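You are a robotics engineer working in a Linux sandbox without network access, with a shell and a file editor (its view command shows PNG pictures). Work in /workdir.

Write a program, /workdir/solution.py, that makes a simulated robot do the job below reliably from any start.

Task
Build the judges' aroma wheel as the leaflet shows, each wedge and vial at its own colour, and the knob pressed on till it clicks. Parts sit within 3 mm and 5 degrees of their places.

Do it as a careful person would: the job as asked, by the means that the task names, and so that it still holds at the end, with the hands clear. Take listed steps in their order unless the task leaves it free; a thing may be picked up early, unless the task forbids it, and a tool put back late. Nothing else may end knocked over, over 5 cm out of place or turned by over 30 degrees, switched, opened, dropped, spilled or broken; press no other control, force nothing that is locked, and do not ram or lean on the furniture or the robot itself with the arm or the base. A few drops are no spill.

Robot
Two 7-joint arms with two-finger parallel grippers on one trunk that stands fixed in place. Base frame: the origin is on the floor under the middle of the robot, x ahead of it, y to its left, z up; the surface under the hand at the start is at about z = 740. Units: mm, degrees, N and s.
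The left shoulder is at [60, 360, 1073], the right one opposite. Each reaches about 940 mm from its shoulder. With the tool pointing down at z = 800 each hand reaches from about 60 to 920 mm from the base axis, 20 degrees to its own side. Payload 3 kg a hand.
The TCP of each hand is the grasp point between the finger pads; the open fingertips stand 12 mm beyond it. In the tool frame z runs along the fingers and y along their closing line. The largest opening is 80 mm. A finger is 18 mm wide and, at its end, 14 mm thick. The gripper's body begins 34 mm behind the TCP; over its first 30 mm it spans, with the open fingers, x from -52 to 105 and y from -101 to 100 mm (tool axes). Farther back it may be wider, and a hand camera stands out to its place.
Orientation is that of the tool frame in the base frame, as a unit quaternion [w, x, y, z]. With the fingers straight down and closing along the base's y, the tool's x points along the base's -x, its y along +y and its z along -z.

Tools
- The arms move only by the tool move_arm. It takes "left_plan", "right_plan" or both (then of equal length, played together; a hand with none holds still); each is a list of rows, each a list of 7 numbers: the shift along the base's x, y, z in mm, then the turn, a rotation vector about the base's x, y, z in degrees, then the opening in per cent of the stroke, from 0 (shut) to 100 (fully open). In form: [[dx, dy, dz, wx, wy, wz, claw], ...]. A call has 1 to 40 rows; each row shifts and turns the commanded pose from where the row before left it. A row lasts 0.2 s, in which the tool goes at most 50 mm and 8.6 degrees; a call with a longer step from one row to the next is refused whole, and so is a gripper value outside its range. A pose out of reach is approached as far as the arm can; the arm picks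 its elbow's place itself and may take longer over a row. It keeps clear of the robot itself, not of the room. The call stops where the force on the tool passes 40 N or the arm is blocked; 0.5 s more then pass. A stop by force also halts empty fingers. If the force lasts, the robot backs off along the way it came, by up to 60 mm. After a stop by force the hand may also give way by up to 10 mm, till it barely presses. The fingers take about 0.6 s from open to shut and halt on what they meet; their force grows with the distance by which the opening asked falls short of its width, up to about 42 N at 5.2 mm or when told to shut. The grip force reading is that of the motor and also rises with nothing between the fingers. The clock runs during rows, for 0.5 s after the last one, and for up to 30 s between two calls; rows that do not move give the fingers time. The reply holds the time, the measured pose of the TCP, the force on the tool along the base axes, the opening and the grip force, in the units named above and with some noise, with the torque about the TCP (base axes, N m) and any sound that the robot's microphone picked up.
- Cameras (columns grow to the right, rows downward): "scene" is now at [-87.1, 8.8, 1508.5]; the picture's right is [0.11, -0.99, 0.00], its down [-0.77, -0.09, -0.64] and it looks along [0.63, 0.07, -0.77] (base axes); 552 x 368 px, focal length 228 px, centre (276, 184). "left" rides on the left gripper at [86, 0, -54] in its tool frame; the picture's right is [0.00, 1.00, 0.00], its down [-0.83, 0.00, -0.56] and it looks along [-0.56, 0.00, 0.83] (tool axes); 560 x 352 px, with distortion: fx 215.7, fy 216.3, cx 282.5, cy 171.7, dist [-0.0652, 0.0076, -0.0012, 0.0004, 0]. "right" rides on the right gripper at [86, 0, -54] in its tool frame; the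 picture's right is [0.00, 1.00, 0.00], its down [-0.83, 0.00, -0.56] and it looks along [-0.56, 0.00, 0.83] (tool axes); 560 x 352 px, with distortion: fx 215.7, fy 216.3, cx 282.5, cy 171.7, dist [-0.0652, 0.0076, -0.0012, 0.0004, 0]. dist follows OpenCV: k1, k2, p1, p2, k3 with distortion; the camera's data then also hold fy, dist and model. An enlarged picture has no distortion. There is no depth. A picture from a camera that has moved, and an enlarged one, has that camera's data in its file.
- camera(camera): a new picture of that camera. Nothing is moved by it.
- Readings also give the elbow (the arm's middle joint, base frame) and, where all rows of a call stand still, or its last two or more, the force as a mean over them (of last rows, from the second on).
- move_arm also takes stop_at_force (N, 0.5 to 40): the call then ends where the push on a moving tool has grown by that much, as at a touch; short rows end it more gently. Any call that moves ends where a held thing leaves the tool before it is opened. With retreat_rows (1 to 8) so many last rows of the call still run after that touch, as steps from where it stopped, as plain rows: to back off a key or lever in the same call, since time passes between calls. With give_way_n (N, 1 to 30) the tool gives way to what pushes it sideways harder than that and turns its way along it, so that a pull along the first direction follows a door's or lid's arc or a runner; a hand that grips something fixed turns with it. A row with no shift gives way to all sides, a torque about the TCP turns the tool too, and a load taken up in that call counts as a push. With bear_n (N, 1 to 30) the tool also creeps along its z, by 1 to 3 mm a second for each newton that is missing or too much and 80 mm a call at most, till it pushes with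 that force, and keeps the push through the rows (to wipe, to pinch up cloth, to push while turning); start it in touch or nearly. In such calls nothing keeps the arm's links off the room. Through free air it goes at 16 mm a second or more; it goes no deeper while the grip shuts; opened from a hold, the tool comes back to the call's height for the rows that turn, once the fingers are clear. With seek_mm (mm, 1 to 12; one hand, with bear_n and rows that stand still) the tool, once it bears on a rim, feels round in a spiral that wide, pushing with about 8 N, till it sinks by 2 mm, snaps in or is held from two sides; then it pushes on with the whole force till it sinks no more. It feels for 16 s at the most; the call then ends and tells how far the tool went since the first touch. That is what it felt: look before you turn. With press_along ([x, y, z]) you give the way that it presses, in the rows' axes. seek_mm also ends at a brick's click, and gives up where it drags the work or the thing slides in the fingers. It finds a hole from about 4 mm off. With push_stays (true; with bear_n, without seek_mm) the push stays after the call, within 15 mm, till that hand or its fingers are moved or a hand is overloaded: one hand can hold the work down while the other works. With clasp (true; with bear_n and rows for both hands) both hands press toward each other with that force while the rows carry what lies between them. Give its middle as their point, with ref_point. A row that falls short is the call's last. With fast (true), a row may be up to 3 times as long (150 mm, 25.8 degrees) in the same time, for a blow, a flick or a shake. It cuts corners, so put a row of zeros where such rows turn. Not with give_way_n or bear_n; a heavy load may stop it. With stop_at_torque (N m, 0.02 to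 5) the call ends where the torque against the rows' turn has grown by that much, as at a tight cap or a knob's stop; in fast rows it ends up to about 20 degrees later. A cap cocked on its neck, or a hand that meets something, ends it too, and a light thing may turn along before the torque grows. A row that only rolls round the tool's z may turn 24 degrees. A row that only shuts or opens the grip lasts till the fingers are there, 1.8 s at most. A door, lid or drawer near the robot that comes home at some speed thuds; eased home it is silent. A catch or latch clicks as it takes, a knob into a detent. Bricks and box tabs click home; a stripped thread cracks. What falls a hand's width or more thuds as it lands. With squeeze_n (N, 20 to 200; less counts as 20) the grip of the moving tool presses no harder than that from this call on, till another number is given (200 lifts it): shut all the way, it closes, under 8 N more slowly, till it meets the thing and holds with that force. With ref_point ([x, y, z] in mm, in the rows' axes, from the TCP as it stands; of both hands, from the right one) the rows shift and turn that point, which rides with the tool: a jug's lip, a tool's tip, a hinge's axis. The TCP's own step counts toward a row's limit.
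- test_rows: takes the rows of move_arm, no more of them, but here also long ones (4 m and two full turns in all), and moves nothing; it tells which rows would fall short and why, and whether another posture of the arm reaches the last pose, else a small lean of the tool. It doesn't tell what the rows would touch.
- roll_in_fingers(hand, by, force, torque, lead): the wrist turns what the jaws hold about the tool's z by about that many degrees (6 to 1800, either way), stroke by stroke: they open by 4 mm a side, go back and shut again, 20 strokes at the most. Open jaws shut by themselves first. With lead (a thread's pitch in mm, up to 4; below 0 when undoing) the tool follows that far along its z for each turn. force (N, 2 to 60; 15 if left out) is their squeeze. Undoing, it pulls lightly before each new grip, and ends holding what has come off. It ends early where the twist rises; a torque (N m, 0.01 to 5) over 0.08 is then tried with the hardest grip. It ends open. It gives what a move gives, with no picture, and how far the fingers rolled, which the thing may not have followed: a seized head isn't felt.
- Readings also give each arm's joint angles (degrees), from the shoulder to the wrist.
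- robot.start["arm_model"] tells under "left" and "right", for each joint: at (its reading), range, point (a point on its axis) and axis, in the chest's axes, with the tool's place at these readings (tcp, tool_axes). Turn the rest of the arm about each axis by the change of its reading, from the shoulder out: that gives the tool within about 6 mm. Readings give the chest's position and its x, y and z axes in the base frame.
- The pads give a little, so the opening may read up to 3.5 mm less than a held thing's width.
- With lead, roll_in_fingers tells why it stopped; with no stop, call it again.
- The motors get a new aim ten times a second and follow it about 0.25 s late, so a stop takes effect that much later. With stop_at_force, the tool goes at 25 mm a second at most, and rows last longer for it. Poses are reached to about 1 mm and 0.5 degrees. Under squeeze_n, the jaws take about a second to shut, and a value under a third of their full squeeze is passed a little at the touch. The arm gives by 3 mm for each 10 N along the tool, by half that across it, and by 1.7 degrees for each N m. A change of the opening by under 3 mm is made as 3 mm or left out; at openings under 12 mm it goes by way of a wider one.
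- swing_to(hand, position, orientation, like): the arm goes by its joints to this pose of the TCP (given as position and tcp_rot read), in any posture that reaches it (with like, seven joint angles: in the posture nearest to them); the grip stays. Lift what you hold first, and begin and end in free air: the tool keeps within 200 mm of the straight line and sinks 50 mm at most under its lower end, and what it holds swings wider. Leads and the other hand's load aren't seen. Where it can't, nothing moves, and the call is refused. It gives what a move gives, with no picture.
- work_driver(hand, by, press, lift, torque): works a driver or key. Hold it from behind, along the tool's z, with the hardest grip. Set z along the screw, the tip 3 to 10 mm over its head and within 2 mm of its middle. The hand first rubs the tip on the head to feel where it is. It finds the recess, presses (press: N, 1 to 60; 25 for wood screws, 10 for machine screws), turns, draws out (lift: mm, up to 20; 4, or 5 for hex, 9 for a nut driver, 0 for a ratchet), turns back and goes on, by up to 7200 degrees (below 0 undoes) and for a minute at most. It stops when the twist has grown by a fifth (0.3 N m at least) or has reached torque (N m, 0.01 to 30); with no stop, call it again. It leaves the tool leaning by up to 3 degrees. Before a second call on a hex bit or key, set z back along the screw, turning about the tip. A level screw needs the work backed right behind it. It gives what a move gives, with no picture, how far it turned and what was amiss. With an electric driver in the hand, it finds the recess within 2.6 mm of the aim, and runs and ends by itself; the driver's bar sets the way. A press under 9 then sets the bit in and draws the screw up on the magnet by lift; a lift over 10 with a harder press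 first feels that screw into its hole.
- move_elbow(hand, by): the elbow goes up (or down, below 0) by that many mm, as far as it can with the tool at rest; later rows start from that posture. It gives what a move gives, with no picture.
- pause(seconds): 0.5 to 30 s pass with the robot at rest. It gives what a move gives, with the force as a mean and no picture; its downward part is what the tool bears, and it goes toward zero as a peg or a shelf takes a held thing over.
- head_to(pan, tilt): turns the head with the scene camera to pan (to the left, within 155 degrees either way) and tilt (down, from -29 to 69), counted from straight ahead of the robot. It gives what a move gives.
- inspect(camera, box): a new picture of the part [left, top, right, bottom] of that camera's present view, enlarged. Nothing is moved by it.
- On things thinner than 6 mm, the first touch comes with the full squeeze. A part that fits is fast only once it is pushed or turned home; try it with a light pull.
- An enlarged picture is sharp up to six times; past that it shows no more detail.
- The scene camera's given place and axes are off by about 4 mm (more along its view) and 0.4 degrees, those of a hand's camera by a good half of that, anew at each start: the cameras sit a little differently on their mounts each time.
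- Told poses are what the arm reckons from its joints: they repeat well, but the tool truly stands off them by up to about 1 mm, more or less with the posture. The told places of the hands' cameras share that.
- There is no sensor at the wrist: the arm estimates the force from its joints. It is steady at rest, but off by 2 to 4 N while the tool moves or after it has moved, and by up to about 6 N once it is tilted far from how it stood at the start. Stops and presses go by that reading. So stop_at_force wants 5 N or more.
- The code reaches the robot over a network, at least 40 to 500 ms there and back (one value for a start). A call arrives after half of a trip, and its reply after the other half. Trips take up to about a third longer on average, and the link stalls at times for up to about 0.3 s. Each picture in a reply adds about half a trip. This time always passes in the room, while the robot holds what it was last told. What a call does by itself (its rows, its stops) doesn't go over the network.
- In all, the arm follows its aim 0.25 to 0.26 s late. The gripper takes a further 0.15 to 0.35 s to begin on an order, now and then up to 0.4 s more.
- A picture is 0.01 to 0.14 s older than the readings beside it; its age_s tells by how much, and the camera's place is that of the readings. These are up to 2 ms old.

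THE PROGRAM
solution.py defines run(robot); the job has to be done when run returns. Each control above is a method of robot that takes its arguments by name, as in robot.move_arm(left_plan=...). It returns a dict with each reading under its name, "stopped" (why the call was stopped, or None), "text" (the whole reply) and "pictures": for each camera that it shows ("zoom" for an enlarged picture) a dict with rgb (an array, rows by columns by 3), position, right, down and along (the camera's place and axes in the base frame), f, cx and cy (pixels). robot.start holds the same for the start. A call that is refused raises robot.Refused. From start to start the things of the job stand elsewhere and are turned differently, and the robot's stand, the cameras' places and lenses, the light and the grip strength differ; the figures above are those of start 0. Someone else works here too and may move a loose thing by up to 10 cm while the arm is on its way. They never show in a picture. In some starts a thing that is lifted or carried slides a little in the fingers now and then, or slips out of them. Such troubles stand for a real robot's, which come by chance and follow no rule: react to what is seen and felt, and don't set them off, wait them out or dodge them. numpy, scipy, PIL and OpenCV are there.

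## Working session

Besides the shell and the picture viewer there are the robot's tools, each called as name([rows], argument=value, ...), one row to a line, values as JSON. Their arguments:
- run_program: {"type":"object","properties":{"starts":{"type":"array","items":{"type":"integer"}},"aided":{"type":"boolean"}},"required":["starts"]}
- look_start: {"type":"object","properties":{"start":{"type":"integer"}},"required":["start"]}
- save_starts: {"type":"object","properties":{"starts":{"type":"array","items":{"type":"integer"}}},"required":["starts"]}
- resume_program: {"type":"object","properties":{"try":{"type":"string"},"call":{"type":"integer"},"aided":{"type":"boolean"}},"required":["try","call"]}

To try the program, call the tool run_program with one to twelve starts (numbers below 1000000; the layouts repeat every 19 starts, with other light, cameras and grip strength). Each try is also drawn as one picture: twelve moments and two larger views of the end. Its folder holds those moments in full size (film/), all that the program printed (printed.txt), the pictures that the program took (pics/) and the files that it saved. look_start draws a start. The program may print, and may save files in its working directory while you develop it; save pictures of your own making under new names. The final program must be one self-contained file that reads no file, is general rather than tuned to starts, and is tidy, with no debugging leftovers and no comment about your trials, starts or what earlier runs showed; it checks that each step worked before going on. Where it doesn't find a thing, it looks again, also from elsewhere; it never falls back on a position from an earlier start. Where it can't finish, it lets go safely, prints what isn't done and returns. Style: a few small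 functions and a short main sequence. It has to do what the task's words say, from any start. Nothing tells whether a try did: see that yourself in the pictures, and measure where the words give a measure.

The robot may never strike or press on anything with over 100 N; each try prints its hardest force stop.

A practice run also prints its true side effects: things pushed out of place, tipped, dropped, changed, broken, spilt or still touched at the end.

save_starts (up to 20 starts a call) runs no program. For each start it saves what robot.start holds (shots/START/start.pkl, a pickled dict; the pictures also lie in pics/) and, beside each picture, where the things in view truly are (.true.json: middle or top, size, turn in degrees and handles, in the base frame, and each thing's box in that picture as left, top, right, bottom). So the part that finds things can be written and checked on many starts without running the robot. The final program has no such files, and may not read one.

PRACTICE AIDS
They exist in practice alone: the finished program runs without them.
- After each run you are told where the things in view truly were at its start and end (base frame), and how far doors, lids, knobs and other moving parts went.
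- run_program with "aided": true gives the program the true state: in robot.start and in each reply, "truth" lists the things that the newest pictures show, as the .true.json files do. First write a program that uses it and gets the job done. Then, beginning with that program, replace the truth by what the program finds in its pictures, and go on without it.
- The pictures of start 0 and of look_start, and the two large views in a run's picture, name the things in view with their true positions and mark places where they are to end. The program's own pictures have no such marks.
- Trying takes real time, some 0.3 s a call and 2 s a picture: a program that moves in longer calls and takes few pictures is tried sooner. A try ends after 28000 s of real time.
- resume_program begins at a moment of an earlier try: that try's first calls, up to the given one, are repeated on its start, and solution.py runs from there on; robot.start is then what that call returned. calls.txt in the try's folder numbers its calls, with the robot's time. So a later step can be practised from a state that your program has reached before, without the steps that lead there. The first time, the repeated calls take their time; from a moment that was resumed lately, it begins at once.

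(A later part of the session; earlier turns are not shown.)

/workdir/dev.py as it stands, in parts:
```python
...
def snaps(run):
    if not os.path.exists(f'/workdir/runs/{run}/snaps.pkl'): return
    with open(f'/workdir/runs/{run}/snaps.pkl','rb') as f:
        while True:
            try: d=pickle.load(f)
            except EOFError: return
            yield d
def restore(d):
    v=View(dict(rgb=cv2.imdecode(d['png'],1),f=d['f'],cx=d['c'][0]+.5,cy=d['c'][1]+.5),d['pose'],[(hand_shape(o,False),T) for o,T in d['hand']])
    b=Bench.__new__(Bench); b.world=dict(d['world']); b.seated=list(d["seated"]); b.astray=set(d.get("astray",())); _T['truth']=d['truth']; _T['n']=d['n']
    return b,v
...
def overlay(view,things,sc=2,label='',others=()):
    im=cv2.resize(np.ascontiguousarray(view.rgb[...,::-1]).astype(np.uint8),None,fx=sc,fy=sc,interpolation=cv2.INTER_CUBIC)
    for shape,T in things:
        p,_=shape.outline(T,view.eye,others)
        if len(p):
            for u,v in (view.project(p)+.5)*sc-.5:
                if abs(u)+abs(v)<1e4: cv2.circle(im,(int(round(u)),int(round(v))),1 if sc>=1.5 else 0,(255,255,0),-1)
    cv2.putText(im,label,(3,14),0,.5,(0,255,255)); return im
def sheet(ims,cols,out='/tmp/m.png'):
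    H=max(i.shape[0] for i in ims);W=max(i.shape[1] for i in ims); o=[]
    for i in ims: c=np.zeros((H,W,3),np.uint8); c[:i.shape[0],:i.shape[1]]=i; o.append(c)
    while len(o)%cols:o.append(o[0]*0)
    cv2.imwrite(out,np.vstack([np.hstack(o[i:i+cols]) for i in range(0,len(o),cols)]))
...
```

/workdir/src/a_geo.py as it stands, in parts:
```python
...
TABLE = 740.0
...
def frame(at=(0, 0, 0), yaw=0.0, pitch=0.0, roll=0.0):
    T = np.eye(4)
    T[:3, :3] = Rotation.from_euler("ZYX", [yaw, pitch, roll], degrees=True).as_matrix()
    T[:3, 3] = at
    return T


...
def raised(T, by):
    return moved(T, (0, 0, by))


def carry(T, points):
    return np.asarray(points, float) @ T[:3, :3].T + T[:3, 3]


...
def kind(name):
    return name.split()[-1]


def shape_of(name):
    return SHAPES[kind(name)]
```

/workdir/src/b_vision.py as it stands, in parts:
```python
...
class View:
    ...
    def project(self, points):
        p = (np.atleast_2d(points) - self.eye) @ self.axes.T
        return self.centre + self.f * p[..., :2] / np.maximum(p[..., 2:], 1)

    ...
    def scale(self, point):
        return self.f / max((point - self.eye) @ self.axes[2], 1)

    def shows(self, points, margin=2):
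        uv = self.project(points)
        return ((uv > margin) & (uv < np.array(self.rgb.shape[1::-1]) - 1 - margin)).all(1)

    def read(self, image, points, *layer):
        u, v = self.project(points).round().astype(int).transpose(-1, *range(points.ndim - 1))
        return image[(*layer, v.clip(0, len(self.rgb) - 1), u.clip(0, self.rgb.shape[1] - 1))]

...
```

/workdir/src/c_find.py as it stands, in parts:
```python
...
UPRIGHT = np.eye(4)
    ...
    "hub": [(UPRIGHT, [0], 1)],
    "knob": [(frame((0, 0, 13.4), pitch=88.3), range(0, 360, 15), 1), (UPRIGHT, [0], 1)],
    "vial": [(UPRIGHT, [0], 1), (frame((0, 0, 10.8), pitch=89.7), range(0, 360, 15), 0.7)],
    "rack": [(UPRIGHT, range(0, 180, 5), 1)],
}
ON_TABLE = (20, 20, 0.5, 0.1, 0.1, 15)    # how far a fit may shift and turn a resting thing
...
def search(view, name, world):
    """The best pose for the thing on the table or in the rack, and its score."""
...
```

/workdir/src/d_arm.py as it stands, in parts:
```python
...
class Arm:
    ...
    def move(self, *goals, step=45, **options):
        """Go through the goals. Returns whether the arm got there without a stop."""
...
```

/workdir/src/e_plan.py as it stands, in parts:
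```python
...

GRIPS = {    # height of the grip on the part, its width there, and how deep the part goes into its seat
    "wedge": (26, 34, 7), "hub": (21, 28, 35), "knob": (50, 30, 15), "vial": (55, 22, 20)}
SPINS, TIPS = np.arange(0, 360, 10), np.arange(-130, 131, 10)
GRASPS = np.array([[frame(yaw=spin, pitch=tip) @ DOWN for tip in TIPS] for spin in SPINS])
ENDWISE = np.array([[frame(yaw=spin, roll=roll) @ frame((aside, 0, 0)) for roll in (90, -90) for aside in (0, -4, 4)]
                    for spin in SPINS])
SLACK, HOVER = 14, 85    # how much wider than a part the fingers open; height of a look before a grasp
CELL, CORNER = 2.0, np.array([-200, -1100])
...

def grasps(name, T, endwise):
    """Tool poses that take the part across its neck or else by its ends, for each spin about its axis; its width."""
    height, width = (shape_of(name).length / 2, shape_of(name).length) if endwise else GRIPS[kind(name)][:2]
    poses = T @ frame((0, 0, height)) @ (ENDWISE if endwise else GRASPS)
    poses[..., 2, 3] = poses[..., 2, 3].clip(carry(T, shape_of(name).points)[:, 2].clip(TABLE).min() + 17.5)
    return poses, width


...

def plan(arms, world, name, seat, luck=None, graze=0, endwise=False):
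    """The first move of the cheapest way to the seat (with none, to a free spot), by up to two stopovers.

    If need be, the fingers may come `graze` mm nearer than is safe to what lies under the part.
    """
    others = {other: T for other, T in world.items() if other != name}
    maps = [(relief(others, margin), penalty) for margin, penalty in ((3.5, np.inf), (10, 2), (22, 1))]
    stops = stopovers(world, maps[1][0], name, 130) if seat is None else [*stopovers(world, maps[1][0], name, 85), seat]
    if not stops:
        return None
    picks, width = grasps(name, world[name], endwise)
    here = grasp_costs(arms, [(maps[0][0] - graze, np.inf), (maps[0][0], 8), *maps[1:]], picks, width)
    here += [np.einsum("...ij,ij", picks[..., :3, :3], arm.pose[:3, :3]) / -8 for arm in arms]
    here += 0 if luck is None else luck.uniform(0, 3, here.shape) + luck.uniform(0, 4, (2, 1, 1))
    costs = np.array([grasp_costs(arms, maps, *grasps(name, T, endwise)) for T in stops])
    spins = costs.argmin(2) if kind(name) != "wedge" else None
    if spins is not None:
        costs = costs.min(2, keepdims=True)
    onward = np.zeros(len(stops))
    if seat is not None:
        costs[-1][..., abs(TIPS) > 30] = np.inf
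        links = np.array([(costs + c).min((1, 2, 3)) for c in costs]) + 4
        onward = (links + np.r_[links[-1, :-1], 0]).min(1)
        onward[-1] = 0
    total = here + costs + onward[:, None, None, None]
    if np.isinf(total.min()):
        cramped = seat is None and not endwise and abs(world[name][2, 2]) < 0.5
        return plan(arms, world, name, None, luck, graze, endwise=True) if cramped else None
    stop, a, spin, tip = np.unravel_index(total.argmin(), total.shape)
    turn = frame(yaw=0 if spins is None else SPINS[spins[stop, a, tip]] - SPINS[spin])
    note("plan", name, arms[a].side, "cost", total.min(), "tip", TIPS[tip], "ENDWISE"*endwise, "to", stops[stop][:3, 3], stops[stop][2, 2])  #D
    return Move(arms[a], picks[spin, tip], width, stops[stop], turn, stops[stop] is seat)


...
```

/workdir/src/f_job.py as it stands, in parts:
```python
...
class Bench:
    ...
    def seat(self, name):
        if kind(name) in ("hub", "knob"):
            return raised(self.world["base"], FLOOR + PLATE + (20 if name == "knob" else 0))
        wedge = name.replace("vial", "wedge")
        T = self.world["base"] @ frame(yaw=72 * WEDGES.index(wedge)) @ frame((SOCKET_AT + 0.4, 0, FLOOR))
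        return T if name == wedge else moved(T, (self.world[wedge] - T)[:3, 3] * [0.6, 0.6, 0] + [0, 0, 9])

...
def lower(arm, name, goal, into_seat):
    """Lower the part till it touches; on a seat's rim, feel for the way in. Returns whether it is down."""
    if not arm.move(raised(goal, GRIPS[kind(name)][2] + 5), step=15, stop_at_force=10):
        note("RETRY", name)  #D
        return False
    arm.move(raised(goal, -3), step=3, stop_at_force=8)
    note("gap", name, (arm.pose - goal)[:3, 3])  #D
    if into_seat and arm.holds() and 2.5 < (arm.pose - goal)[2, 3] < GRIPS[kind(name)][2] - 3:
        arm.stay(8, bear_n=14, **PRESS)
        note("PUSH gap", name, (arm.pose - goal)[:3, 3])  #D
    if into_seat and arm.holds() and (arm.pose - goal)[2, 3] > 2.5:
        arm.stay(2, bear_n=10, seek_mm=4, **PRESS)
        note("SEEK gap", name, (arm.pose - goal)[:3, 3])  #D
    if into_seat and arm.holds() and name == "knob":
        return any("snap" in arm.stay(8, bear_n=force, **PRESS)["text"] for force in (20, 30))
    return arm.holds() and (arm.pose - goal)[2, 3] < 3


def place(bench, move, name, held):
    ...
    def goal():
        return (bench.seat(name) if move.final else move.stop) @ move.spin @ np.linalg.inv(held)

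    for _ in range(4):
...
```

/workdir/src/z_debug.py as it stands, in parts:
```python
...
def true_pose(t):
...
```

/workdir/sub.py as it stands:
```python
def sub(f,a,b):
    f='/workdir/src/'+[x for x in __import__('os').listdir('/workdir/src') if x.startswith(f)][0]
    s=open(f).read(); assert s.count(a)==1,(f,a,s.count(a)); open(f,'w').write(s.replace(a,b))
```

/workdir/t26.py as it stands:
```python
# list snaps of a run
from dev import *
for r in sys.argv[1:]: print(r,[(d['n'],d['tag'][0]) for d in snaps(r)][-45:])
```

```bash
cd /workdir && grep -a -A6 "SABOTAGE FLIP" runs/021_start58/log.txt | cut -c1-220; grep -a "find " runs/021_start58/log.txt | head -14 | cut -c1-150; cat t33.py; cat dev.py; ls runs/021_start67
```

```text
[291 520s 724r] SABOTAGE FLIP purple vial
[292 520s 725r]    near rack 0.66 at [ 644.9 -341.1  739.9] up1.00 h90 ERR [-0.1 -1.1 -0.1] tilt0
[292 520s 727r] update purple vial 0.46 at [ 569.2 -407.5  740.1] up1.00 h-1 ERR [-0.8 -0.5  0.1] tilt0
[292 520s 728r] ROOM purple vial
[293 524s 732r]   move right 9 {} [ 400.7 -599.2 1079.9] F[-1.7, 0.5, 1.6] o35.5 J[-39, -31, 0, 153, 18, 44, -50] 
[298 526s 742r] base [91.1 90.8 90.6 84.8 82.2 80.1] 0.91 at [709.2 -45.4 740. ] up1.00 h180 ERR [-0.8  4.6 -0. ] tilt0 yaw-0.3
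[298 526s 745r] find rack 0.65 at [ 643.9 -339.7  739.9] up1.00 h90 ERR [-1.1  0.3 -0.1] tilt0
[11 10s 17r] find purple wedge 0.61 at [842.6 333.9 740. ] up1.00 h34 ERR [-1.3  3.9  0.5] tilt0 yaw-0.4
[11 10s 17r] find red wedge 0.55 at [ 796.7 -309.   740. ] up1.00 h-22 ERR [-4.9  6.7  0.5] tilt0 yaw-0.6
[11 10s 17r] find yellow wedge 0.54 at [513.4  65.6 740. ] up1.00 h-71 ERR [-1.   4.3  0.5] tilt0 yaw0.1
[11 10s 18r] find green wedge 0.64 at [518.5 300.3 740. ] up1.00 h-86 ERR [0.1 4.4 0.5] tilt0 yaw-0.2
[11 10s 18r] find brown wedge 0.57 at [735.8 185.4 740. ] up1.00 h87 ERR [-2.5  4.3  0.5] tilt0 yaw-0.6
[11 10s 19r] find rack 0.56 at [ 641.9 -333.9  739.9] up1.00 h90
[11 10s 22r] find brown vial 0.44 at [ 569.  -222.5  740. ] up1.00 h-0 ERR [-3.   6.5 -0. ] tilt0
[11 10s 24r] find green vial 0.39 at [ 608.1 -332.5  740. ] up1.00 h0 ERR [-2.9  6.5 -0. ] tilt0
[11 10s 29r] find yellow vial 0.47 at [ 718.3 -496.7  740. ] up1.00 h-0 ERR [-4.7  7.3 -0. ] tilt0
[11 10s 33r] find red vial 0.48 at [ 456.1 -125.1  740. ] up1.00 h1 ERR [-1.9  5.9 -0. ] tilt0
[11 10s 36r] find purple vial 0.47 at [ 566.6 -400.1  740. ] up1.00 h1 ERR [-3.4  6.9 -0. ] tilt0
[11 10s 36r] find hub 0.55 at [ 436.3 -283.3  740. ] up1.00 h0 ERR [-1.7  6.7 -0. ] tilt0
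[11 10s 39r] find knob 0.40 at [ 816.6 -488.8  753.4] up0.03 h106 ERR [-3.7  7.1  0.3] tilt88
[137 249s 312r] find rack 0.56 at [ 643.9 -339.7  739.9] up1.00 h90 ERR [-1.1  0.3 -0.1] tilt0
# offline: update with a fake arm whose close-ups are cut from the wide picture
from dev import *
import dev
class Fake(Arm):
    def __init__(s,v): s.v=v; s.pose=v.pose; s.camera=np.eye(4); s.lens=dict(f=v.f,cx=v.centre[0]+.5,cy=v.centre[1]+.5,dist=np.zeros(5))
    def look(s,box):
        if box==WIDE: return s.v
        l,t,r,b=box; k=560/(r-l); im=cv2.resize(s.v.rgb[t:b,l:r],None,fx=k,fy=k,interpolation=cv2.INTER_CUBIC).clip(0,255)
        return View(dict(rgb=im,f=s.v.f*k,cx=(s.v.centre[0]+.5-l)*k,cy=(s.v.centre[1]+.5-t)*k),s.v.pose,s.v.blind)
if __name__=='__main__':
  for a in sys.argv[1:]:
    r,n,name=a.split(':')
    for d in snaps(r):
        if d['n']==int(n) and d['tag']!='zoom':
            b,v=restore(d); b.astray.add(name); t=time.time(); b.update(Fake(v),name); print(a,'=>',err(name,b.world.get(name)),'%.1fs'%(time.time()-t))
            A=[Arm(type('R',(),{'start':{**{s+k:x for s in('left','right') for k,x in {'_tcp_rot':[0,0,1,0],'_position':[500,0,1000],'_opening':80,'_joint angles':[0]*7}.items()},'pictures':{'left':0,'right':0}}}),s) for s in('right','left')]
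            if name in b.world: print(bool(plan(A,b.world,name,b.seat(name),graze=6)),bool(plan(A,b.world,name,None,graze=6)))
import sys,glob,pickle,time,json,os
def note(*a): pass
def snap(*a): pass
for f in sorted(glob.glob('/workdir/src/[a-f]_*.py')): exec(compile(open(f).read(),f,'exec'),globals())
_dbg=open('/workdir/src/z_debug.py').read(); exec(_dbg[:_dbg.index('class _Proxy')],globals())
def snaps(run):
    if not os.path.exists(f'/workdir/runs/{run}/snaps.pkl'): return
    with open(f'/workdir/runs/{run}/snaps.pkl','rb') as f:
        while True:
            try: d=pickle.load(f)
            except EOFError: return
            yield d
def restore(d):
    v=View(dict(rgb=cv2.imdecode(d['png'],1),f=d['f'],cx=d['c'][0]+.5,cy=d['c'][1]+.5),d['pose'],[(hand_shape(o,False),T) for o,T in d['hand']])
    b=Bench.__new__(Bench); b.world=dict(d['world']); b.seated=list(d["seated"]); b.astray=set(d.get("astray",())); _T['truth']=d['truth']; _T['n']=d['n']
    return b,v
def truth(s):
    th={}
    for c in ['scene','left','right']:
        for t in json.load(open(f'/workdir/shots/{s}/pics/000_{c}.true.json'))['things']: th[t['name']]=t
    try: th.update(pickle.load(open(f'/workdir/data/s{s}.pkl','rb'))['truth'])
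    except Exception: pass
    return dict(true_pose(t) for t in th.values())
def load(s): return pickle.load(open(f'/workdir/data/s{s}.pkl','rb'))
def overlay(view,things,sc=2,label='',others=()):
    im=cv2.resize(np.ascontiguousarray(view.rgb[...,::-1]).astype(np.uint8),None,fx=sc,fy=sc,interpolation=cv2.INTER_CUBIC)
    for shape,T in things:
        p,_=shape.outline(T,view.eye,others)
        if len(p):
            for u,v in (view.project(p)+.5)*sc-.5:
                if abs(u)+abs(v)<1e4: cv2.circle(im,(int(round(u)),int(round(v))),1 if sc>=1.5 else 0,(255,255,0),-1)
    cv2.putText(im,label,(3,14),0,.5,(0,255,255)); return im
def sheet(ims,cols,out='/tmp/m.png'):
    H=max(i.shape[0] for i in ims);W=max(i.shape[1] for i in ims); o=[]
    for i in ims: c=np.zeros((H,W,3),np.uint8); c[:i.shape[0],:i.shape[1]]=i; o.append(c)
    while len(o)%cols:o.append(o[0]*0)
    cv2.imwrite(out,np.vstack([np.hstack(o[i:i+cols]) for i in range(0,len(o),cols)]))
np.set_printoptions(precision=2,suppress=True,linewidth=200)
calls.txt
film
film.png
log.txt
pics
printed.txt
snaps.pkl
solution.py
```

```bash
cd /workdir && sed -n '/SABOTAGE knob/,$p' runs/021_start67/log.txt | grep -av "  move\|  stay\|elbow" | cut -c1-200 | head -90
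```

```text
[112 228s 279r] SABOTAGE knob [ 639.3 -342.   831.3] [ -21.5 -243.    89.5]
[114 231s 281r] LOST knob
[117 234s 285r] HUNT knob
[123 238s 293r] base [88.1 88.1 82.2 82.3 81.6 82.4] 0.88 at [ 659.4 -103.6  740. ] up1.00 h-180 ERR [-0.6 -3.6  0. ] tilt0 yaw0.1
[123 238s 296r] find rack 0.65 at [ 598.2 -389.7  740. ] up1.00 h90 ERR [3.2 0.3 0. ] tilt0
[123 238s 298r] find brown vial 0.53 at [ 644.1 -320.9  740. ] up1.00 h1 ERR [ 3.1  1.1 -0. ] tilt0
[123 238s 300r] find green vial 0.47 at [ 401.9 -348.8  740. ] up1.00 h1 ERR [1.9 1.2 0. ] tilt0
[123 238s 302r] find yellow vial 0.47 at [ 466.2 -544.8  740. ] up1.00 h-0 ERR [ 3.2  0.2 -0. ] tilt0
[123 238s 303r] find red vial 0.48 at [ 428. -272.  740.] up1.00 h-0 ERR [2. 1. 0.] tilt0
[123 238s 304r] find purple vial 0.44 at [ 493.9 -465.3  740. ] up1.00 h-0 ERR [ 2.9  0.7 -0. ] tilt0
[123 238s 306r] find knob 0.33 at [ 635.9 -424.   753.4] up0.03 h73 ERR [ 12.8  -5.3 -10.7] tilt115
[125 252s 314r]    near rack 0.69 at [ 595.9 -390.   740. ] up1.00 h90 ERR [ 0.9  0.  -0. ] tilt0
[125 252s 314r]    near brown vial 0.45 at [ 641.9 -321.7  740. ] up1.00 h1 ERR [ 0.9  0.3 -0. ] tilt0
[125 252s 315r]    near purple vial 0.27 at [ 491.6 -465.7  740. ] up1.00 h3 ERR [0.6 0.3 0. ] tilt0
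[125 252s 317r] update knob 0.24 at [ 613.8 -411.6  753.4] up0.03 h45 ERR [  2.9  -0.3 -10.7] tilt115
[126 252s 319r]   exam table knob 0.16 at [ 613.7 -411.7  753.4] up0.03 h45 ERR [  2.9  -0.5 -10.8] tilt115
[126 252s 319r]   exam table knob 0.16 at [ 653.7 -369.6  755.1] up-0.03 h-129 ERR [  2.7  -2.8 -10.7] tilt115
[131 252s 349r]   exam piled knob 0.39 at [ 612.6 -406.9  776.2] up-0.41 h41 ERR [ 1.3  0.9 -1.1] tilt115
[131 252s 349r]   exam piled knob 0.21 at [ 610.1 -406.1  782.8] up-0.55 h36 ERR [-1.7 -1.3  1.4] tilt115
[131 252s 349r] ROOM knob
[137 270s 366r] base [88.3 88.3 81.6 82.5 82.2 82.6] 0.88 at [ 659.4 -103.6  740. ] up1.00 h-180 ERR [-0.6 -3.6  0. ] tilt0 yaw0.1
[137 270s 369r] find rack 0.64 at [ 598.2 -389.7  740. ] up1.00 h90 ERR [3.2 0.3 0. ] tilt0
[137 270s 370r] find brown vial 0.53 at [ 644.  -320.9  740. ] up1.00 h1 ERR [ 3.   1.1 -0. ] tilt0
[137 270s 372r] find green vial 0.47 at [ 402.  -348.9  740. ] up1.00 h1 ERR [2.  1.1 0. ] tilt0
[137 270s 376r] find yellow vial 0.47 at [ 466.2 -544.8  740. ] up1.00 h-0 ERR [ 3.2  0.2 -0. ] tilt0
[137 270s 378r] find red vial 0.48 at [ 428.1 -272.   740. ] up1.00 h-0 ERR [ 2.1  1.  -0. ] tilt0
[137 270s 379r] find purple vial 0.43 at [ 493.9 -465.3  740. ] up1.00 h-0 ERR [ 2.9  0.7 -0. ] tilt0
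[137 270s 381r] find knob 0.32 at [ 635.9 -424.1  753.4] up0.03 h73 ERR [ 12.8  -5.4 -10.7] tilt115
[139 284s 389r]    near rack 0.68 at [ 596.5 -389.9  740.2] up1.00 h90 ERR [1.5 0.1 0.2] tilt0
[139 284s 389r]    near brown vial 0.45 at [ 642.9 -321.2  740. ] up1.00 h-1 ERR [ 1.9  0.8 -0. ] tilt0
[139 284s 389r]    near purple vial 0.27 at [ 492.5 -463.8  740. ] up1.00 h-6 ERR [ 1.5  2.2 -0. ] tilt0
[139 284s 391r] update knob 0.24 at [ 655.7 -369.4  753.4] up0.03 h-132 ERR [  3.5  -1.6 -10.7] tilt115
[140 284s 393r]   exam table knob 0.17 at [ 615.1 -411.2  755.2] up-0.03 h45 ERR [  4.3  -0.  -10.7] tilt115
[140 284s 393r]   exam table knob 0.15 at [ 655.7 -369.6  753.4] up0.03 h-132 ERR [  3.8  -2.  -10.7] tilt115
[143 284s 410r]   exam piled knob 0.21 at [ 613.  -408.   775.3] up-0.37 h42 ERR [ 1.7  0.5 -1. ] tilt115
[143 284s 410r]   exam piled knob 0.20 at [ 610.6 -406.1  783.3] up-0.55 h36 ERR [-1.2 -1.3  1.9] tilt115
[143 284s 411r] ROOM knob
[149 300s 422r] base [88.  88.  81.4 82.7 81.4 82.1] 0.88 at [ 659.4 -103.6  740. ] up1.00 h-180 ERR [-0.6 -3.6  0. ] tilt0 yaw0.1
[149 300s 424r] find rack 0.65 at [ 598.2 -389.7  740. ] up1.00 h90 ERR [3.2 0.3 0. ] tilt0
[149 300s 425r] find brown vial 0.51 at [ 644. -321.  740.] up1.00 h-0 ERR [ 3.  1. -0.] tilt0
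[149 300s 428r] find green vial 0.46 at [ 401.9 -348.9  740. ] up1.00 h1 ERR [1.9 1.1 0. ] tilt0
[149 300s 431r] find yellow vial 0.47 at [ 466.2 -544.8  740. ] up1.00 h-0 ERR [ 3.2  0.2 -0. ] tilt0
[149 300s 433r] find red vial 0.49 at [ 428.1 -272.   740. ] up1.00 h-0 ERR [ 2.1  1.  -0. ] tilt0
[149 300s 436r] find purple vial 0.44 at [ 493.9 -465.2  740. ] up1.00 h-0 ERR [ 2.9  0.8 -0. ] tilt0
[149 300s 440r] find knob 0.31 at [ 636.1 -424.   753.4] up0.03 h73 ERR [ 12.8  -5.4 -10.7] tilt115
[151 314s 448r]    near rack 0.69 at [ 595.9 -389.4  740. ] up1.00 h90 ERR [0.9 0.6 0. ] tilt0
[151 314s 448r]    near brown vial 0.43 at [ 642.2 -321.   740. ] up1.00 h-2 ERR [ 1.2  1.  -0. ] tilt0
[151 314s 450r] update knob 0.25 at [ 611.3 -408.6  753.4] up0.03 h41 ERR [  1.9   1.1 -10.7] tilt115
[152 314s 452r]   exam table knob 0.16 at [ 611.7 -408.8  753.4] up0.03 h41 ERR [  2.3   0.9 -10.7] tilt115
[152 314s 452r]   exam table knob 0.09 at [ 657.9 -370.8  755.2] up-0.03 h-135 ERR [  4.8  -2.  -10.7] tilt115
[156 314s 469r]   exam piled knob 0.42 at [ 612.8 -406.5  776.3] up-0.41 h41 ERR [ 1.6  1.4 -0.9] tilt115
[156 314s 469r]   exam piled knob 0.41 at [ 612.8 -406.5  776.4] up-0.41 h41 ERR [ 1.6  1.3 -0.9] tilt115
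[156 314s 469r] ROOM knob
[162 330s 483r] base [88.1 88.1 81.6 82.9 82.  82.6] 0.88 at [ 659.4 -103.6  740. ] up1.00 h-180 ERR [-0.6 -3.6  0. ] tilt0 yaw0.1
[162 330s 485r] find rack 0.64 at [ 598.2 -389.7  740. ] up1.00 h90 ERR [3.2 0.3 0. ] tilt0
[162 330s 486r] find brown vial 0.52 at [ 644.  -320.9  740. ] up1.00 h1 ERR [ 3.   1.1 -0. ] tilt0
[162 330s 488r] find green vial 0.46 at [ 402.  -348.9  740. ] up1.00 h1 ERR [2.  1.1 0. ] tilt0
[162 330s 492r] find yellow vial 0.47 at [ 466.2 -544.8  740. ] up1.00 h-0 ERR [ 3.2  0.2 -0. ] tilt0
[162 330s 496r] find red vial 0.48 at [ 428.1 -272.   740. ] up1.00 h-0 ERR [ 2.1  1.  -0. ] tilt0
[162 330s 500r] find purple vial 0.44 at [ 493.9 -465.3  740. ] up1.00 h-0 ERR [ 2.9  0.7 -0. ] tilt0
[162 330s 502r] find knob 0.32 at [ 636.  -424.   753.4] up0.03 h73 ERR [ 12.7  -5.3 -10.7] tilt115
[164 344s 510r]    near rack 0.68 at [ 596.1 -390.   740. ] up1.00 h90 ERR [ 1.1  0.  -0. ] tilt0
[164 344s 510r]    near brown vial 0.47 at [ 642.2 -321.8  740. ] up1.00 h1 ERR [ 1.2  0.2 -0. ] tilt0
[164 344s 511r]    near purple vial 0.28 at [ 491.8 -465.5  740. ] up1.00 h2 ERR [0.8 0.5 0. ] tilt0
[164 344s 515r] update knob 0.23 at [ 611.2 -409.3  753.4] up0.03 h41 ERR [  1.9   0.4 -10.7] tilt115
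[165 344s 517r]   exam table knob 0.16 at [ 611.5 -409.3  753.4] up0.03 h41 ERR [  2.1   0.4 -10.7] tilt115
[165 344s 517r]   exam table knob 0.06 at [ 658.8 -371.9  755.2] up-0.03 h-136 ERR [  5.   -2.5 -10.7] tilt115
[169 344s 546r]   exam piled knob 0.41 at [ 612.8 -406.9  776. ] up-0.41 h41 ERR [ 1.6  1.  -1.3] tilt115
[169 344s 546r]   exam piled knob 0.40 at [ 613.  -406.9  775.7] up-0.41 h41 ERR [ 1.8  1.  -1.6] tilt115
[169 344s 547r] ROOM knob
[175 361s 564r] base [87.2 87.2 82.2 80.2 81.2 81.1] 0.87 at [ 659.6 -103.6  740. ] up1.00 h-180 ERR [-0.4 -3.6  0. ] tilt0 yaw0.1
[175 361s 568r] find rack 0.64 at [ 598.  -389.7  740. ] up1.00 h90 ERR [3.  0.3 0. ] tilt0
[175 361s 572r] find brown vial 0.53 at [ 643.7 -321.   740. ] up1.00 h-0 ERR [ 2.7  1.  -0. ] tilt0
[175 361s 576r] find green vial 0.47 at [ 401.7 -348.8  740. ] up1.00 h1 ERR [1.7 1.2 0. ] tilt0
[175 361s 585r] find yellow vial 0.47 at [ 466.  -544.7  740. ] up1.00 h1 ERR [ 3.   0.3 -0. ] tilt0
[175 361s 591r] find red vial 0.49 at [ 427.7 -272.   740. ] up1.00 h-0 ERR [1.7 1.1 0. ] tilt0
[175 361s 595r] find purple vial 0.45 at [ 493.7 -465.3  740. ] up1.00 h-0 ERR [ 2.7  0.7 -0. ] tilt0
[175 361s 601r] find knob 0.32 at [ 636.3 -424.   753.4] up0.03 h74 ERR [ 12.8  -5.3 -10.7] tilt115
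[178 378s 611r]    near rack 0.69 at [ 596.  -389.8  740. ] up1.00 h90 ERR [1.  0.2 0. ] tilt0
[178 378s 611r]    near brown vial 0.47 at [ 642.3 -321.4  739.9] up1.00 h-1 ERR [ 1.3  0.6 -0.1] tilt0
[178 378s 611r]    near purple vial 0.25 at [ 492.4 -463.6  740. ] up1.00 h2 ERR [ 1.4  2.4 -0. ] tilt0
[178 378s 613r] update knob 0.23 at [ 614.  -411.6  753.4] up0.03 h45 ERR [  3.   -0.3 -10.8] tilt115
[179 378s 615r]   exam table knob 0.16 at [ 654.6 -369.5  755.1] up-0.03 h-130 ERR [  3.1  -2.4 -10.8] tilt115
[179 378s 615r]   exam table knob 0.16 at [ 613.9 -411.6  753.4] up0.03 h45 ERR [  3.   -0.4 -10.8] tilt115
[183 378s 652r]   exam piled knob 0.40 at [ 612.9 -406.8  776. ] up-0.41 h41 ERR [ 1.7  1.  -1.3] tilt115
[183 378s 652r]   exam piled knob 0.21 at [ 612.5 -407.9  775. ] up-0.37 h42 ERR [ 1.3  0.5 -1.2] tilt115
[183 378s 653r] ROOM knob
[189 396s 667r] base [88.  88.  82.4 80.1 81.7 81.1] 0.88 at [ 659.5 -103.6  740. ] up1.00 h-180 ERR [-0.5 -3.6  0. ] tilt0 yaw0.1
[189 396s 669r] find rack 0.64 at [ 598.  -389.6  740. ] up1.00 h90 ERR [3.  0.4 0. ] tilt0
[189 396s 670r] find brown vial 0.53 at [ 643.7 -321.   740. ] up1.00 h0 ERR [ 2.7  1.  -0. ] tilt0
```

```bash
cd /workdir && cat sub.py && cp -r src /tmp/src_021 && python - <<'E'
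from sub import sub
sub('e','''GRIPS = {    # height of the grip on the part, its width there, and how deep the part goes into its seat
    "wedge": (26, 34, 7), "hub": (21, 28, 35), "knob": (50, 30, 15), "vial": (55, 22, 20)}
SPINS, TIPS = np.arange(0, 360, 10), np.arange(-130, 131, 10)
GRASPS = np.array(''','''SPINS, TIPS = np.arange(0, 360, 10), np.arange(-130, 131, 10)
ACROSS = np.array(''')
sub('e','''SLACK, HOVER = 14, 85 ''','''HOLDS = {    # height on the part, its width there, and tool poses; all but the first serve only to set it aside
    "wedge": [(26, 34, ACROSS)],
    "hub": [(21, 28, ACROSS)],
    "knob": [(50, 30, ACROSS), (4, 27, ACROSS), (30, 60, ENDWISE)],
    "vial": [(55, 22, ACROSS), (31, 22, ACROSS), (8, 22, ACROSS), (31, 62, ENDWISE)],
}
DEPTHS = {"wedge": 7, "hub": 35, "knob": 15, "vial": 20}    # how deep a part goes into its seat
SLACK, HOVER = 14, 85 ''')
sub('e','''def grasps(name, T, endwise):
    """Tool poses that take the part across its neck or else by its ends, for each spin about its axis; its width."""
    height, width = (shape_of(name).length / 2, shape_of(name).length) if endwise else GRIPS[kind(name)][:2]
    poses = T @ frame((0, 0, height)) @ (ENDWISE if endwise else GRASPS)
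''','''def grasps(name, T, hold):
    """Tool poses that take the part by this hold, for each spin about its axis, and the width that they span."""
    height, width, poses = HOLDS[kind(name)][hold]
    poses = T @ frame((0, 0, height)) @ poses
''')
sub('e','graze=0, endwise=False):','graze=0, hold=0):')
sub('e','grasps(name, world[name], endwise)','grasps(name, world[name], hold)')
sub('e','*grasps(name, T, endwise)','*grasps(name, T, hold)')
sub('e','''        cramped = seat is None and not endwise and abs(world[name][2, 2]) < 0.5
        return plan(arms, world, name, None, luck, graze, endwise=True) if cramped else None
''','''        more = seat is None and hold + 1 < len(HOLDS[kind(name)])
        return plan(arms, world, name, None, luck, graze, hold + 1) if more else None
''')
sub('e','"ENDWISE"*endwise','f"HOLD{hold}"*(hold>0)')
s=open('src/f_job.py').read().replace('GRIPS[kind(name)][2]','DEPTHS[kind(name)]'); open('src/f_job.py','w').write(s)
sub('f','''        return (bench.seat(name) if move.final else move.stop) @ move.spin @ np.linalg.inv(held)
''','''        T = (bench.seat(name) if move.final else move.stop) @ move.spin @ np.linalg.inv(held)
        return raised(T, max(TABLE + 19 - T[2, 3], 0))    # the fingertips stay off the table
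''')
sub('c','''    "knob": [(frame((0, 0, 13.4), pitch=88.3), range(0, 360, 15), 1), (UPRIGHT, [0], 1)],
    "vial": [(UPRIGHT, [0], 1), (frame((0, 0, 10.8), pitch=89.7), range(0, 360, 15), 0.7)],
''','''    "knob": [(frame((0, 0, 13.4), pitch=88.3), range(0, 360, 15), 1), (UPRIGHT, [0], 1)],
    "vial": [(UPRIGHT, [0], 1), (frame((0, 0, 10.8), pitch=89.7), range(0, 360, 15), 0.7),
             (frame((0, 0, 62), pitch=180), [0], 0.6)],
''')
E
grep -n "GRIPS\|GRASPS\|endwise" src/*.py; python t26.py 021_start67 | tail -60 | head -30; python t26.py 020_start55 | tail -32
```

```text
def sub(f,a,b):
    f='/workdir/src/'+[x for x in __import__('os').listdir('/workdir/src') if x.startswith(f)][0]
    s=open(f).read(); assert s.count(a)==1,(f,a,s.count(a)); open(f,'w').write(s.replace(a,b))
021_start67 [(155, 'z'), (156, 'z'), (162, 'f'), (162, 'f'), (164, 'u'), (165, 'z'), (166, 'z'), (167, 'z'), (168, 'z'), (169, 'z'), (175, 'f'), (175, 'f'), (178, 'u'), (179, 'z'), (180, 'z'), (181, 'z'), (182, 'z'), (183, 'z'), (189, 'f'), (189, 'f'), (192, 'u'), (193, 'z'), (194, 'z'), (195, 'z'), (196, 'z'), (197, 'z'), (203, 'f'), (203, 'f'), (206, 'u'), (207, 'z'), (208, 'z'), (209, 'z'), (210, 'z'), (211, 'z'), (217, 'f'), (217, 'f'), (220, 'u'), (221, 'z'), (222, 'z'), (223, 'z'), (224, 'z'), (225, 'z'), (226, 'z'), (232, 'f'), (232, 'f')]
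020_start55 [(152, 'f'), (152, 'f'), (155, 'u'), (163, 'l'), (171, 'f'), (171, 'f'), (176, 'f'), (176, 'f'), (179, 'u'), (183, 'u'), (190, 'p'), (198, 'u'), (206, 'p'), (212, 'c'), (216, 'u'), (222, 'p'), (227, 'c'), (230, 'u'), (236, 'l'), (244, 'f'), (244, 'f'), (247, 'u'), (253, 'p'), (258, 'c'), (261, 'u'), (267, 'p'), (272, 'c'), (275, 'u'), (283, 'l'), (291, 'f'), (291, 'f'), (294, 'u'), (300, 'p'), (310, 'u'), (317, 'p'), (326, 'u'), (334, 'p'), (339, 'c'), (342, 'u'), (350, 'l'), (358, 'f'), (358, 'f'), (361, 'u'), (368, 'p'), (373, 'c')]
```

```bash
cd /workdir && python t33.py 021_start67:178:knob 2>&1 | cut -c1-200 | tail; grep -a "MOVED.*vial\|LOST\|update.*vial" runs/020_start55/log.txt | cut -c1-170 | tail -14
```

```text
[178 0s 0r]    near brown vial 0.47 at [ 642.3 -321.4  739.9] up1.00 h-1 ERR [ 1.3  0.6 -0.1] tilt0
[178 0s 0r]    near purple vial 0.25 at [ 492.4 -463.6  740. ] up1.00 h2 ERR [ 1.4  2.4 -0. ] tilt0
[178 0s 1r] update knob 0.23 at [ 614.  -411.6  753.4] up0.03 h45 ERR [  3.   -0.3 -10.8] tilt115
[178 0s 2r]   exam table knob 0.10 at [ 614.1 -411.3  753.3] up0.03 h45 ERR [  3.2   0.1 -10.8] tilt115
[178 0s 2r]   exam table knob 0.09 at [ 654.2 -369.5  755.1] up-0.03 h-130 ERR [  2.9  -2.4 -10.8] tilt115
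[178 0s 10r]   exam piled knob 0.19 at [ 613.2 -406.7  775.4] up-0.39 h41 ERR [ 2.   1.4 -1.4] tilt115
[178 0s 10r]   exam piled knob 0.13 at [ 576.4 -494.6  812.3] up-0.45 h90 ERR [-55.6 -77.8  33.8] tilt115
021_start67:178:knob => at [ 613.2 -406.7  775.4] up-0.39 h41 ERR [ 2.   1.4 -1.4] tilt115 9.9s
[178 0s 11r] plan knob right cost 11.19 tip -100 HOLD1 to [ 720.79 -518.96  752.51] 0.03
False True
[162 400s 624r] LOST green vial
[216 541s 943r] update brown vial 0.38 at [ 639.8 -355.2  740. ] up1.00 h-2 ERR [-0.2 -0.2  0. ] tilt0
[230 566s 974r] update green vial 0.47 at [ 495.2 -420.5  740. ] up1.00 h1 ERR [-0.8  0.5 -0. ] tilt0
[235 576s 982r] LOST green vial
[247 607s 1076r] update green vial 0.23 at [ 557.2 -458.1  740. ] up1.00 h-1 ERR [-1.8 -0.1 -0. ] tilt180
[261 637s 1105r] update yellow vial 0.46 at [ 719.4 -556.4  740. ] up1.00 h-0 ERR [-0.6 -0.4  0. ] tilt0
[275 662s 1134r] update red vial 0.42 at [ 535.3 -365.8  740.1] up1.00 h-8 ERR [ 0.3 -0.8  0.1] tilt0
[282 674s 1144r] LOST red vial
[294 703s 1197r] update red vial 0.45 at [ 537.8 -360.2  750.8] up0.01 h-122 ERR [ 0.3  0.6 -0.1] tilt90
[310 738s 1234r] update red vial 0.36 at [ 408.  -126.   751.1] up0.01 h-120 ERR [0.4 0.2 0.3] tilt90
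[326 778s 1265r] update red vial 0.49 at [ 452.1 -273.3  740. ] up1.00 h-0 ERR [ 1.1 -0.3  0. ] tilt0
[342 804s 1289r] update purple vial 0.48 at [ 440.8 -488.3  740. ] up1.00 h0 ERR [-0.2 -0.3  0. ] tilt0
[349 816s 1297r] LOST purple vial
[361 830s 1312r] update purple vial 0.45 at [ 441.6 -488.5  740. ] up1.00 h-0 ERR [ 0.6 -0.5  0. ] tilt0
```

```bash
cd /workdir && python t33.py "020_start55:247:green vial" 2>&1 | cut -c1-200 | tail -8; cat > t34.py <<'E'
from dev import *
for d in snaps('020_start55'):
    if d['n']==244:
        b,v=restore(d); b.world.pop('green vial',None)
        s,T=search(v,'green vial',b.world); print(s,T if T is None else T[:3,2:].T)
E
python t34.py; cat t2.py; time python t2.py | tail -25 | cut -c1-200
```

```text
[247 0s 1r]   exam table green vial 0.18 at [ 557.3 -458.   740. ] up1.00 h3 ERR [-1.7 -0.  -0. ] tilt180
[247 0s 1r]   exam table green vial 0.16 at [ 559.  -459.1  802. ] up-1.00 h180 ERR [ 0.  -1.1 -0. ] tilt180
[247 0s 6r]   exam piled green vial 0.15 at [ 598.2 -493.7  757. ] up0.52 h137 ERR [ 19.9 -17.5   2.1] tilt180
[247 0s 6r]   exam piled green vial 0.12 at [ 591.1 -490.9  766.8] up0.53 h134 ERR [ 13.8 -14.1  12.4] tilt180
020_start55:247:green vial => at [ 557.3 -458.   740. ] up1.00 h3 ERR [-1.7 -0.  -0. ] tilt180 6.2s
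[247 0s 7r] plan green vial right cost 0.63 tip 0  to [ 712.04 -113.48  764.05] 1.00
[247 0s 7r] plan green vial right cost 0.63 tip 0  to [509.97  89.42 740.  ] 1.00
True True
0.32174528 [[  -0.     -0.      1.  ]
 [ 555.65 -455.84  740.  ]]
0.0 None
from dev import *
for s in ([int(a) for a in sys.argv[1:]] or [s for s in range(19) if s!=13]):
    d=load(s); tr=truth(s); t0=time.time()
    V={t:View(d[t]['pic']) for t in ('full','left','right','mid','over')}
    b=Bench.__new__(Bench); b.world={}; b.seated=[]; B=find_base(V['full']); ok=b.fit_base(V['mid'],B,9,.45); w=b.world
    off=(w['base']-tr['base'])[:3,3]; w['leaflet']=find_leaflet(V['mid'],w['base'])
    out=f'{s} {ok} |'
    for n in (*WEDGES,'rack',*VIALS,'hub','knob'):
        r=sorted([search(V[t],n,w) for t in ('left','right')],key=lambda t:-t[0]); sc,T=r[0]
        if T is None: out+=f' {n} NONE!'; continue
        w[n]=T; sh=shape_of(n); e=np.linalg.norm(carry(T,sh.middle)-carry(tr[n],sh.middle)-off); ax=0 if kind(n) in('wedge','rack') else 2
        a=np.degrees(np.arccos(np.clip(T[:3,ax]@tr[n][:3,ax],-1,1))); a=min(a,180-a) if n=='rack' else a
        out+=f' {n[0]}{kind(n)[0]}{sc*100:.0f}/{r[1][0]*100:.0f}'+(f'(BAD {e:.0f},{a:.0f})' if e>12 or a>8 else '')
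    print(out,'%.0fs'%(time.time()-t0),flush=True)
5 True | pw56/8 rw52/0 yw61/5 gw61/3 bw54/7 rr54/0 bv45/7 gv47/12 yv48/13 rv48/12 pv38/17 hh46/2 kk50/11 14s
[0 0s 85r] base [99.46 99.46 99.46 99.46 99.46 78.15] 0.99 at [ 760.5 -100.6  740. ] up1.00 h-180
6 True | pw53/6 rw43/0 yw54/12 gw59/9 bw53/4 rr70/9 bv45/13 gv55/8 yv51/13 rv40/0 pv50/7 hh47/5 kk30/13 12s
[0 0s 97r] base [99.09 99.09 99.09 99.09 99.09 99.09] 0.99 at [698.9   6.  739.9] up1.00 h-180
7 True | pw52/4 rw51/0 yw60/6 gw38/8 bw48/8 rr57/4 bv36/11 gv40/11 yv48/15 rv40/8 pv46/16 hh39/3 kk38/11 15s
[0 0s 112r] base [96.56 96.56 96.56 73.75 96.56 74.89] 0.97 at [ 607.  -114.2  740.1] up1.00 h180
8 True | pw51/2 rw54/4 yw55/5 gw57/2 bw59/1 rr62/3 bv44/7 gv44/11 yv49/15 rv44/18 pv38/9 hh50/1 kk43/9 15s
[0 0s 127r] base [59.42 56.7  57.07 56.88 49.24 56.16] 0.59 at [604.1  48.2 740. ] up1.00 h-180
9 True | pw38/2 rw37/0 yw48/5 gw47/6 bw43/2 rr56/4 bv48/8 gv53/15 yv47/16 rv37/0 pv44/10 hh53/1 kk41/10 13s
[0 0s 141r] base [98.91 98.91 98.91 98.91 98.91 98.91] 0.99 at [ 655.3 -104.   739.9] up1.00 h180
10 True | pw47/4 rw36/0 yw55/5 gw43/2 bw46/5 rr68/4 bv42/7 gv45/6 yv46/13 rv48/0 pv42/17 hh42/2 kk44/9 15s
[0 0s 155r] base [87.46 86.92 87.28 87.1  51.56 53.73] 0.87 at [647.8 -49.2 739.9] up1.00 h180
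11 True | pw51/4 rw42/0 yw55/7 gw53/4 bw41/5 rr61/3 bv30/5 gv52/10 yv55/14 rv44/0 pv52/10 hh51/1 kk42/10 12s
[0 0s 168r] base [99.82 99.82 99.82 99.82 99.82 77.77] 1.00 at [657.8 -40.5 739.9] up1.00 h-180
12 True | pw65/8 rw50/0 yw59/4 gw65/7 bw59/8 rr48/1 bv47/5 gv42/10 yv51/15 rv48/0 pv40/15 hh54/8 kk44/15 14s
[0 0s 181r] base [99.28 99.28 76.76 99.28 75.27 99.28] 0.99 at [ 617.5 -101.6  740. ] up1.00 h180
14 True | pw67/2 rw53/0 yw60/4 gw64/4 bw58/3 rr59/1 bv43/7 gv40/7 yv43/15 rv34/0 pv49/8 hh55/3 kk52/14 13s
[0 0s 194r] base [99.46 99.46 99.46 99.46 78.15 78.09] 0.99 at [606.3 -41.8 740. ] up1.00 h180
15 True | pw61/3 rw52/0 yw62/7 gw64/4 bw61/8 rr61/1 bv36/6 gv45/15 yv46/8 rv49/0 pv47/16 hh46/8 kk43/11 15s
[0 0s 209r] base [99.64 99.64 99.64 99.64 99.64 99.64] 1.00 at [ 655.3 -113.   740. ] up1.00 h-180
16 True | pw57/3 rw49/0 yw58/5 gw59/3 bw60/3 rr67/6 bv47/8 gv45/8 yv50/13 rv42/0 pv48/9 hh51/5 kk48/12 13s
[0 0s 222r] base [65.32 65.5  65.68 65.04 65.13 51.07] 0.66 at [ 676.5 -154.8  740. ] up1.00 h180
17 True | pw53/3 rw48/0 yw56/7 gw54/5 bw56/6 rr59/2 bv47/4 gv46/10 yv48/10 rv39/0 pv45/11 hh50/6 kk27/15 13s
[0 0s 236r] base [99.28 99.28 76.83 99.28 75.99 99.28] 0.99 at [708.1 -51.7 740. ] up1.00 h180
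18 True | pw67/3 rw57/3 yw59/5 gw68/6 bw61/4 rr67/4 bv55/6 gv42/5 yv49/17 rv48/47 pv49/13 hh51/5 kk62/12 15s
real	4m9.576s
user	4m9.092s
sys	0m0.546s
```

```bash
cd /workdir && cat > t35.py <<'E'
from dev import *
ims=[]
def crop(v,T,label,things):
    u,w=v.project(carry(T,[0,0,31]))[0]; k=v.scale(T[:3,3]); h=int(55*k)
    im=overlay(v,things,sc=1 ); im=np.ascontiguousarray(v.rgb[...,::-1]).astype(np.uint8)
    im=cv2.getRectSubPix(im,(2*h,2*h),(float(u),float(w))); im=cv2.resize(im,(300,300),interpolation=cv2.INTER_CUBIC); cv2.putText(im,label,(3,14),0,.5,(0,0,255)); return im
for d in snaps('020_start55'):
    if d['n'] in (230,244,247,253,258,222,227):
        b,v=restore(d); T=true_pose(d['truth']['green vial' if d['n']>227 else 'brown vial'])[1]
        if v.shows(T[:3,3]).all(): ims.append(crop(v,T,f"{d['n']} {d['tag']}",[]))
sheet(ims,4)
E
python t35.py
```

```text
(no output)
```

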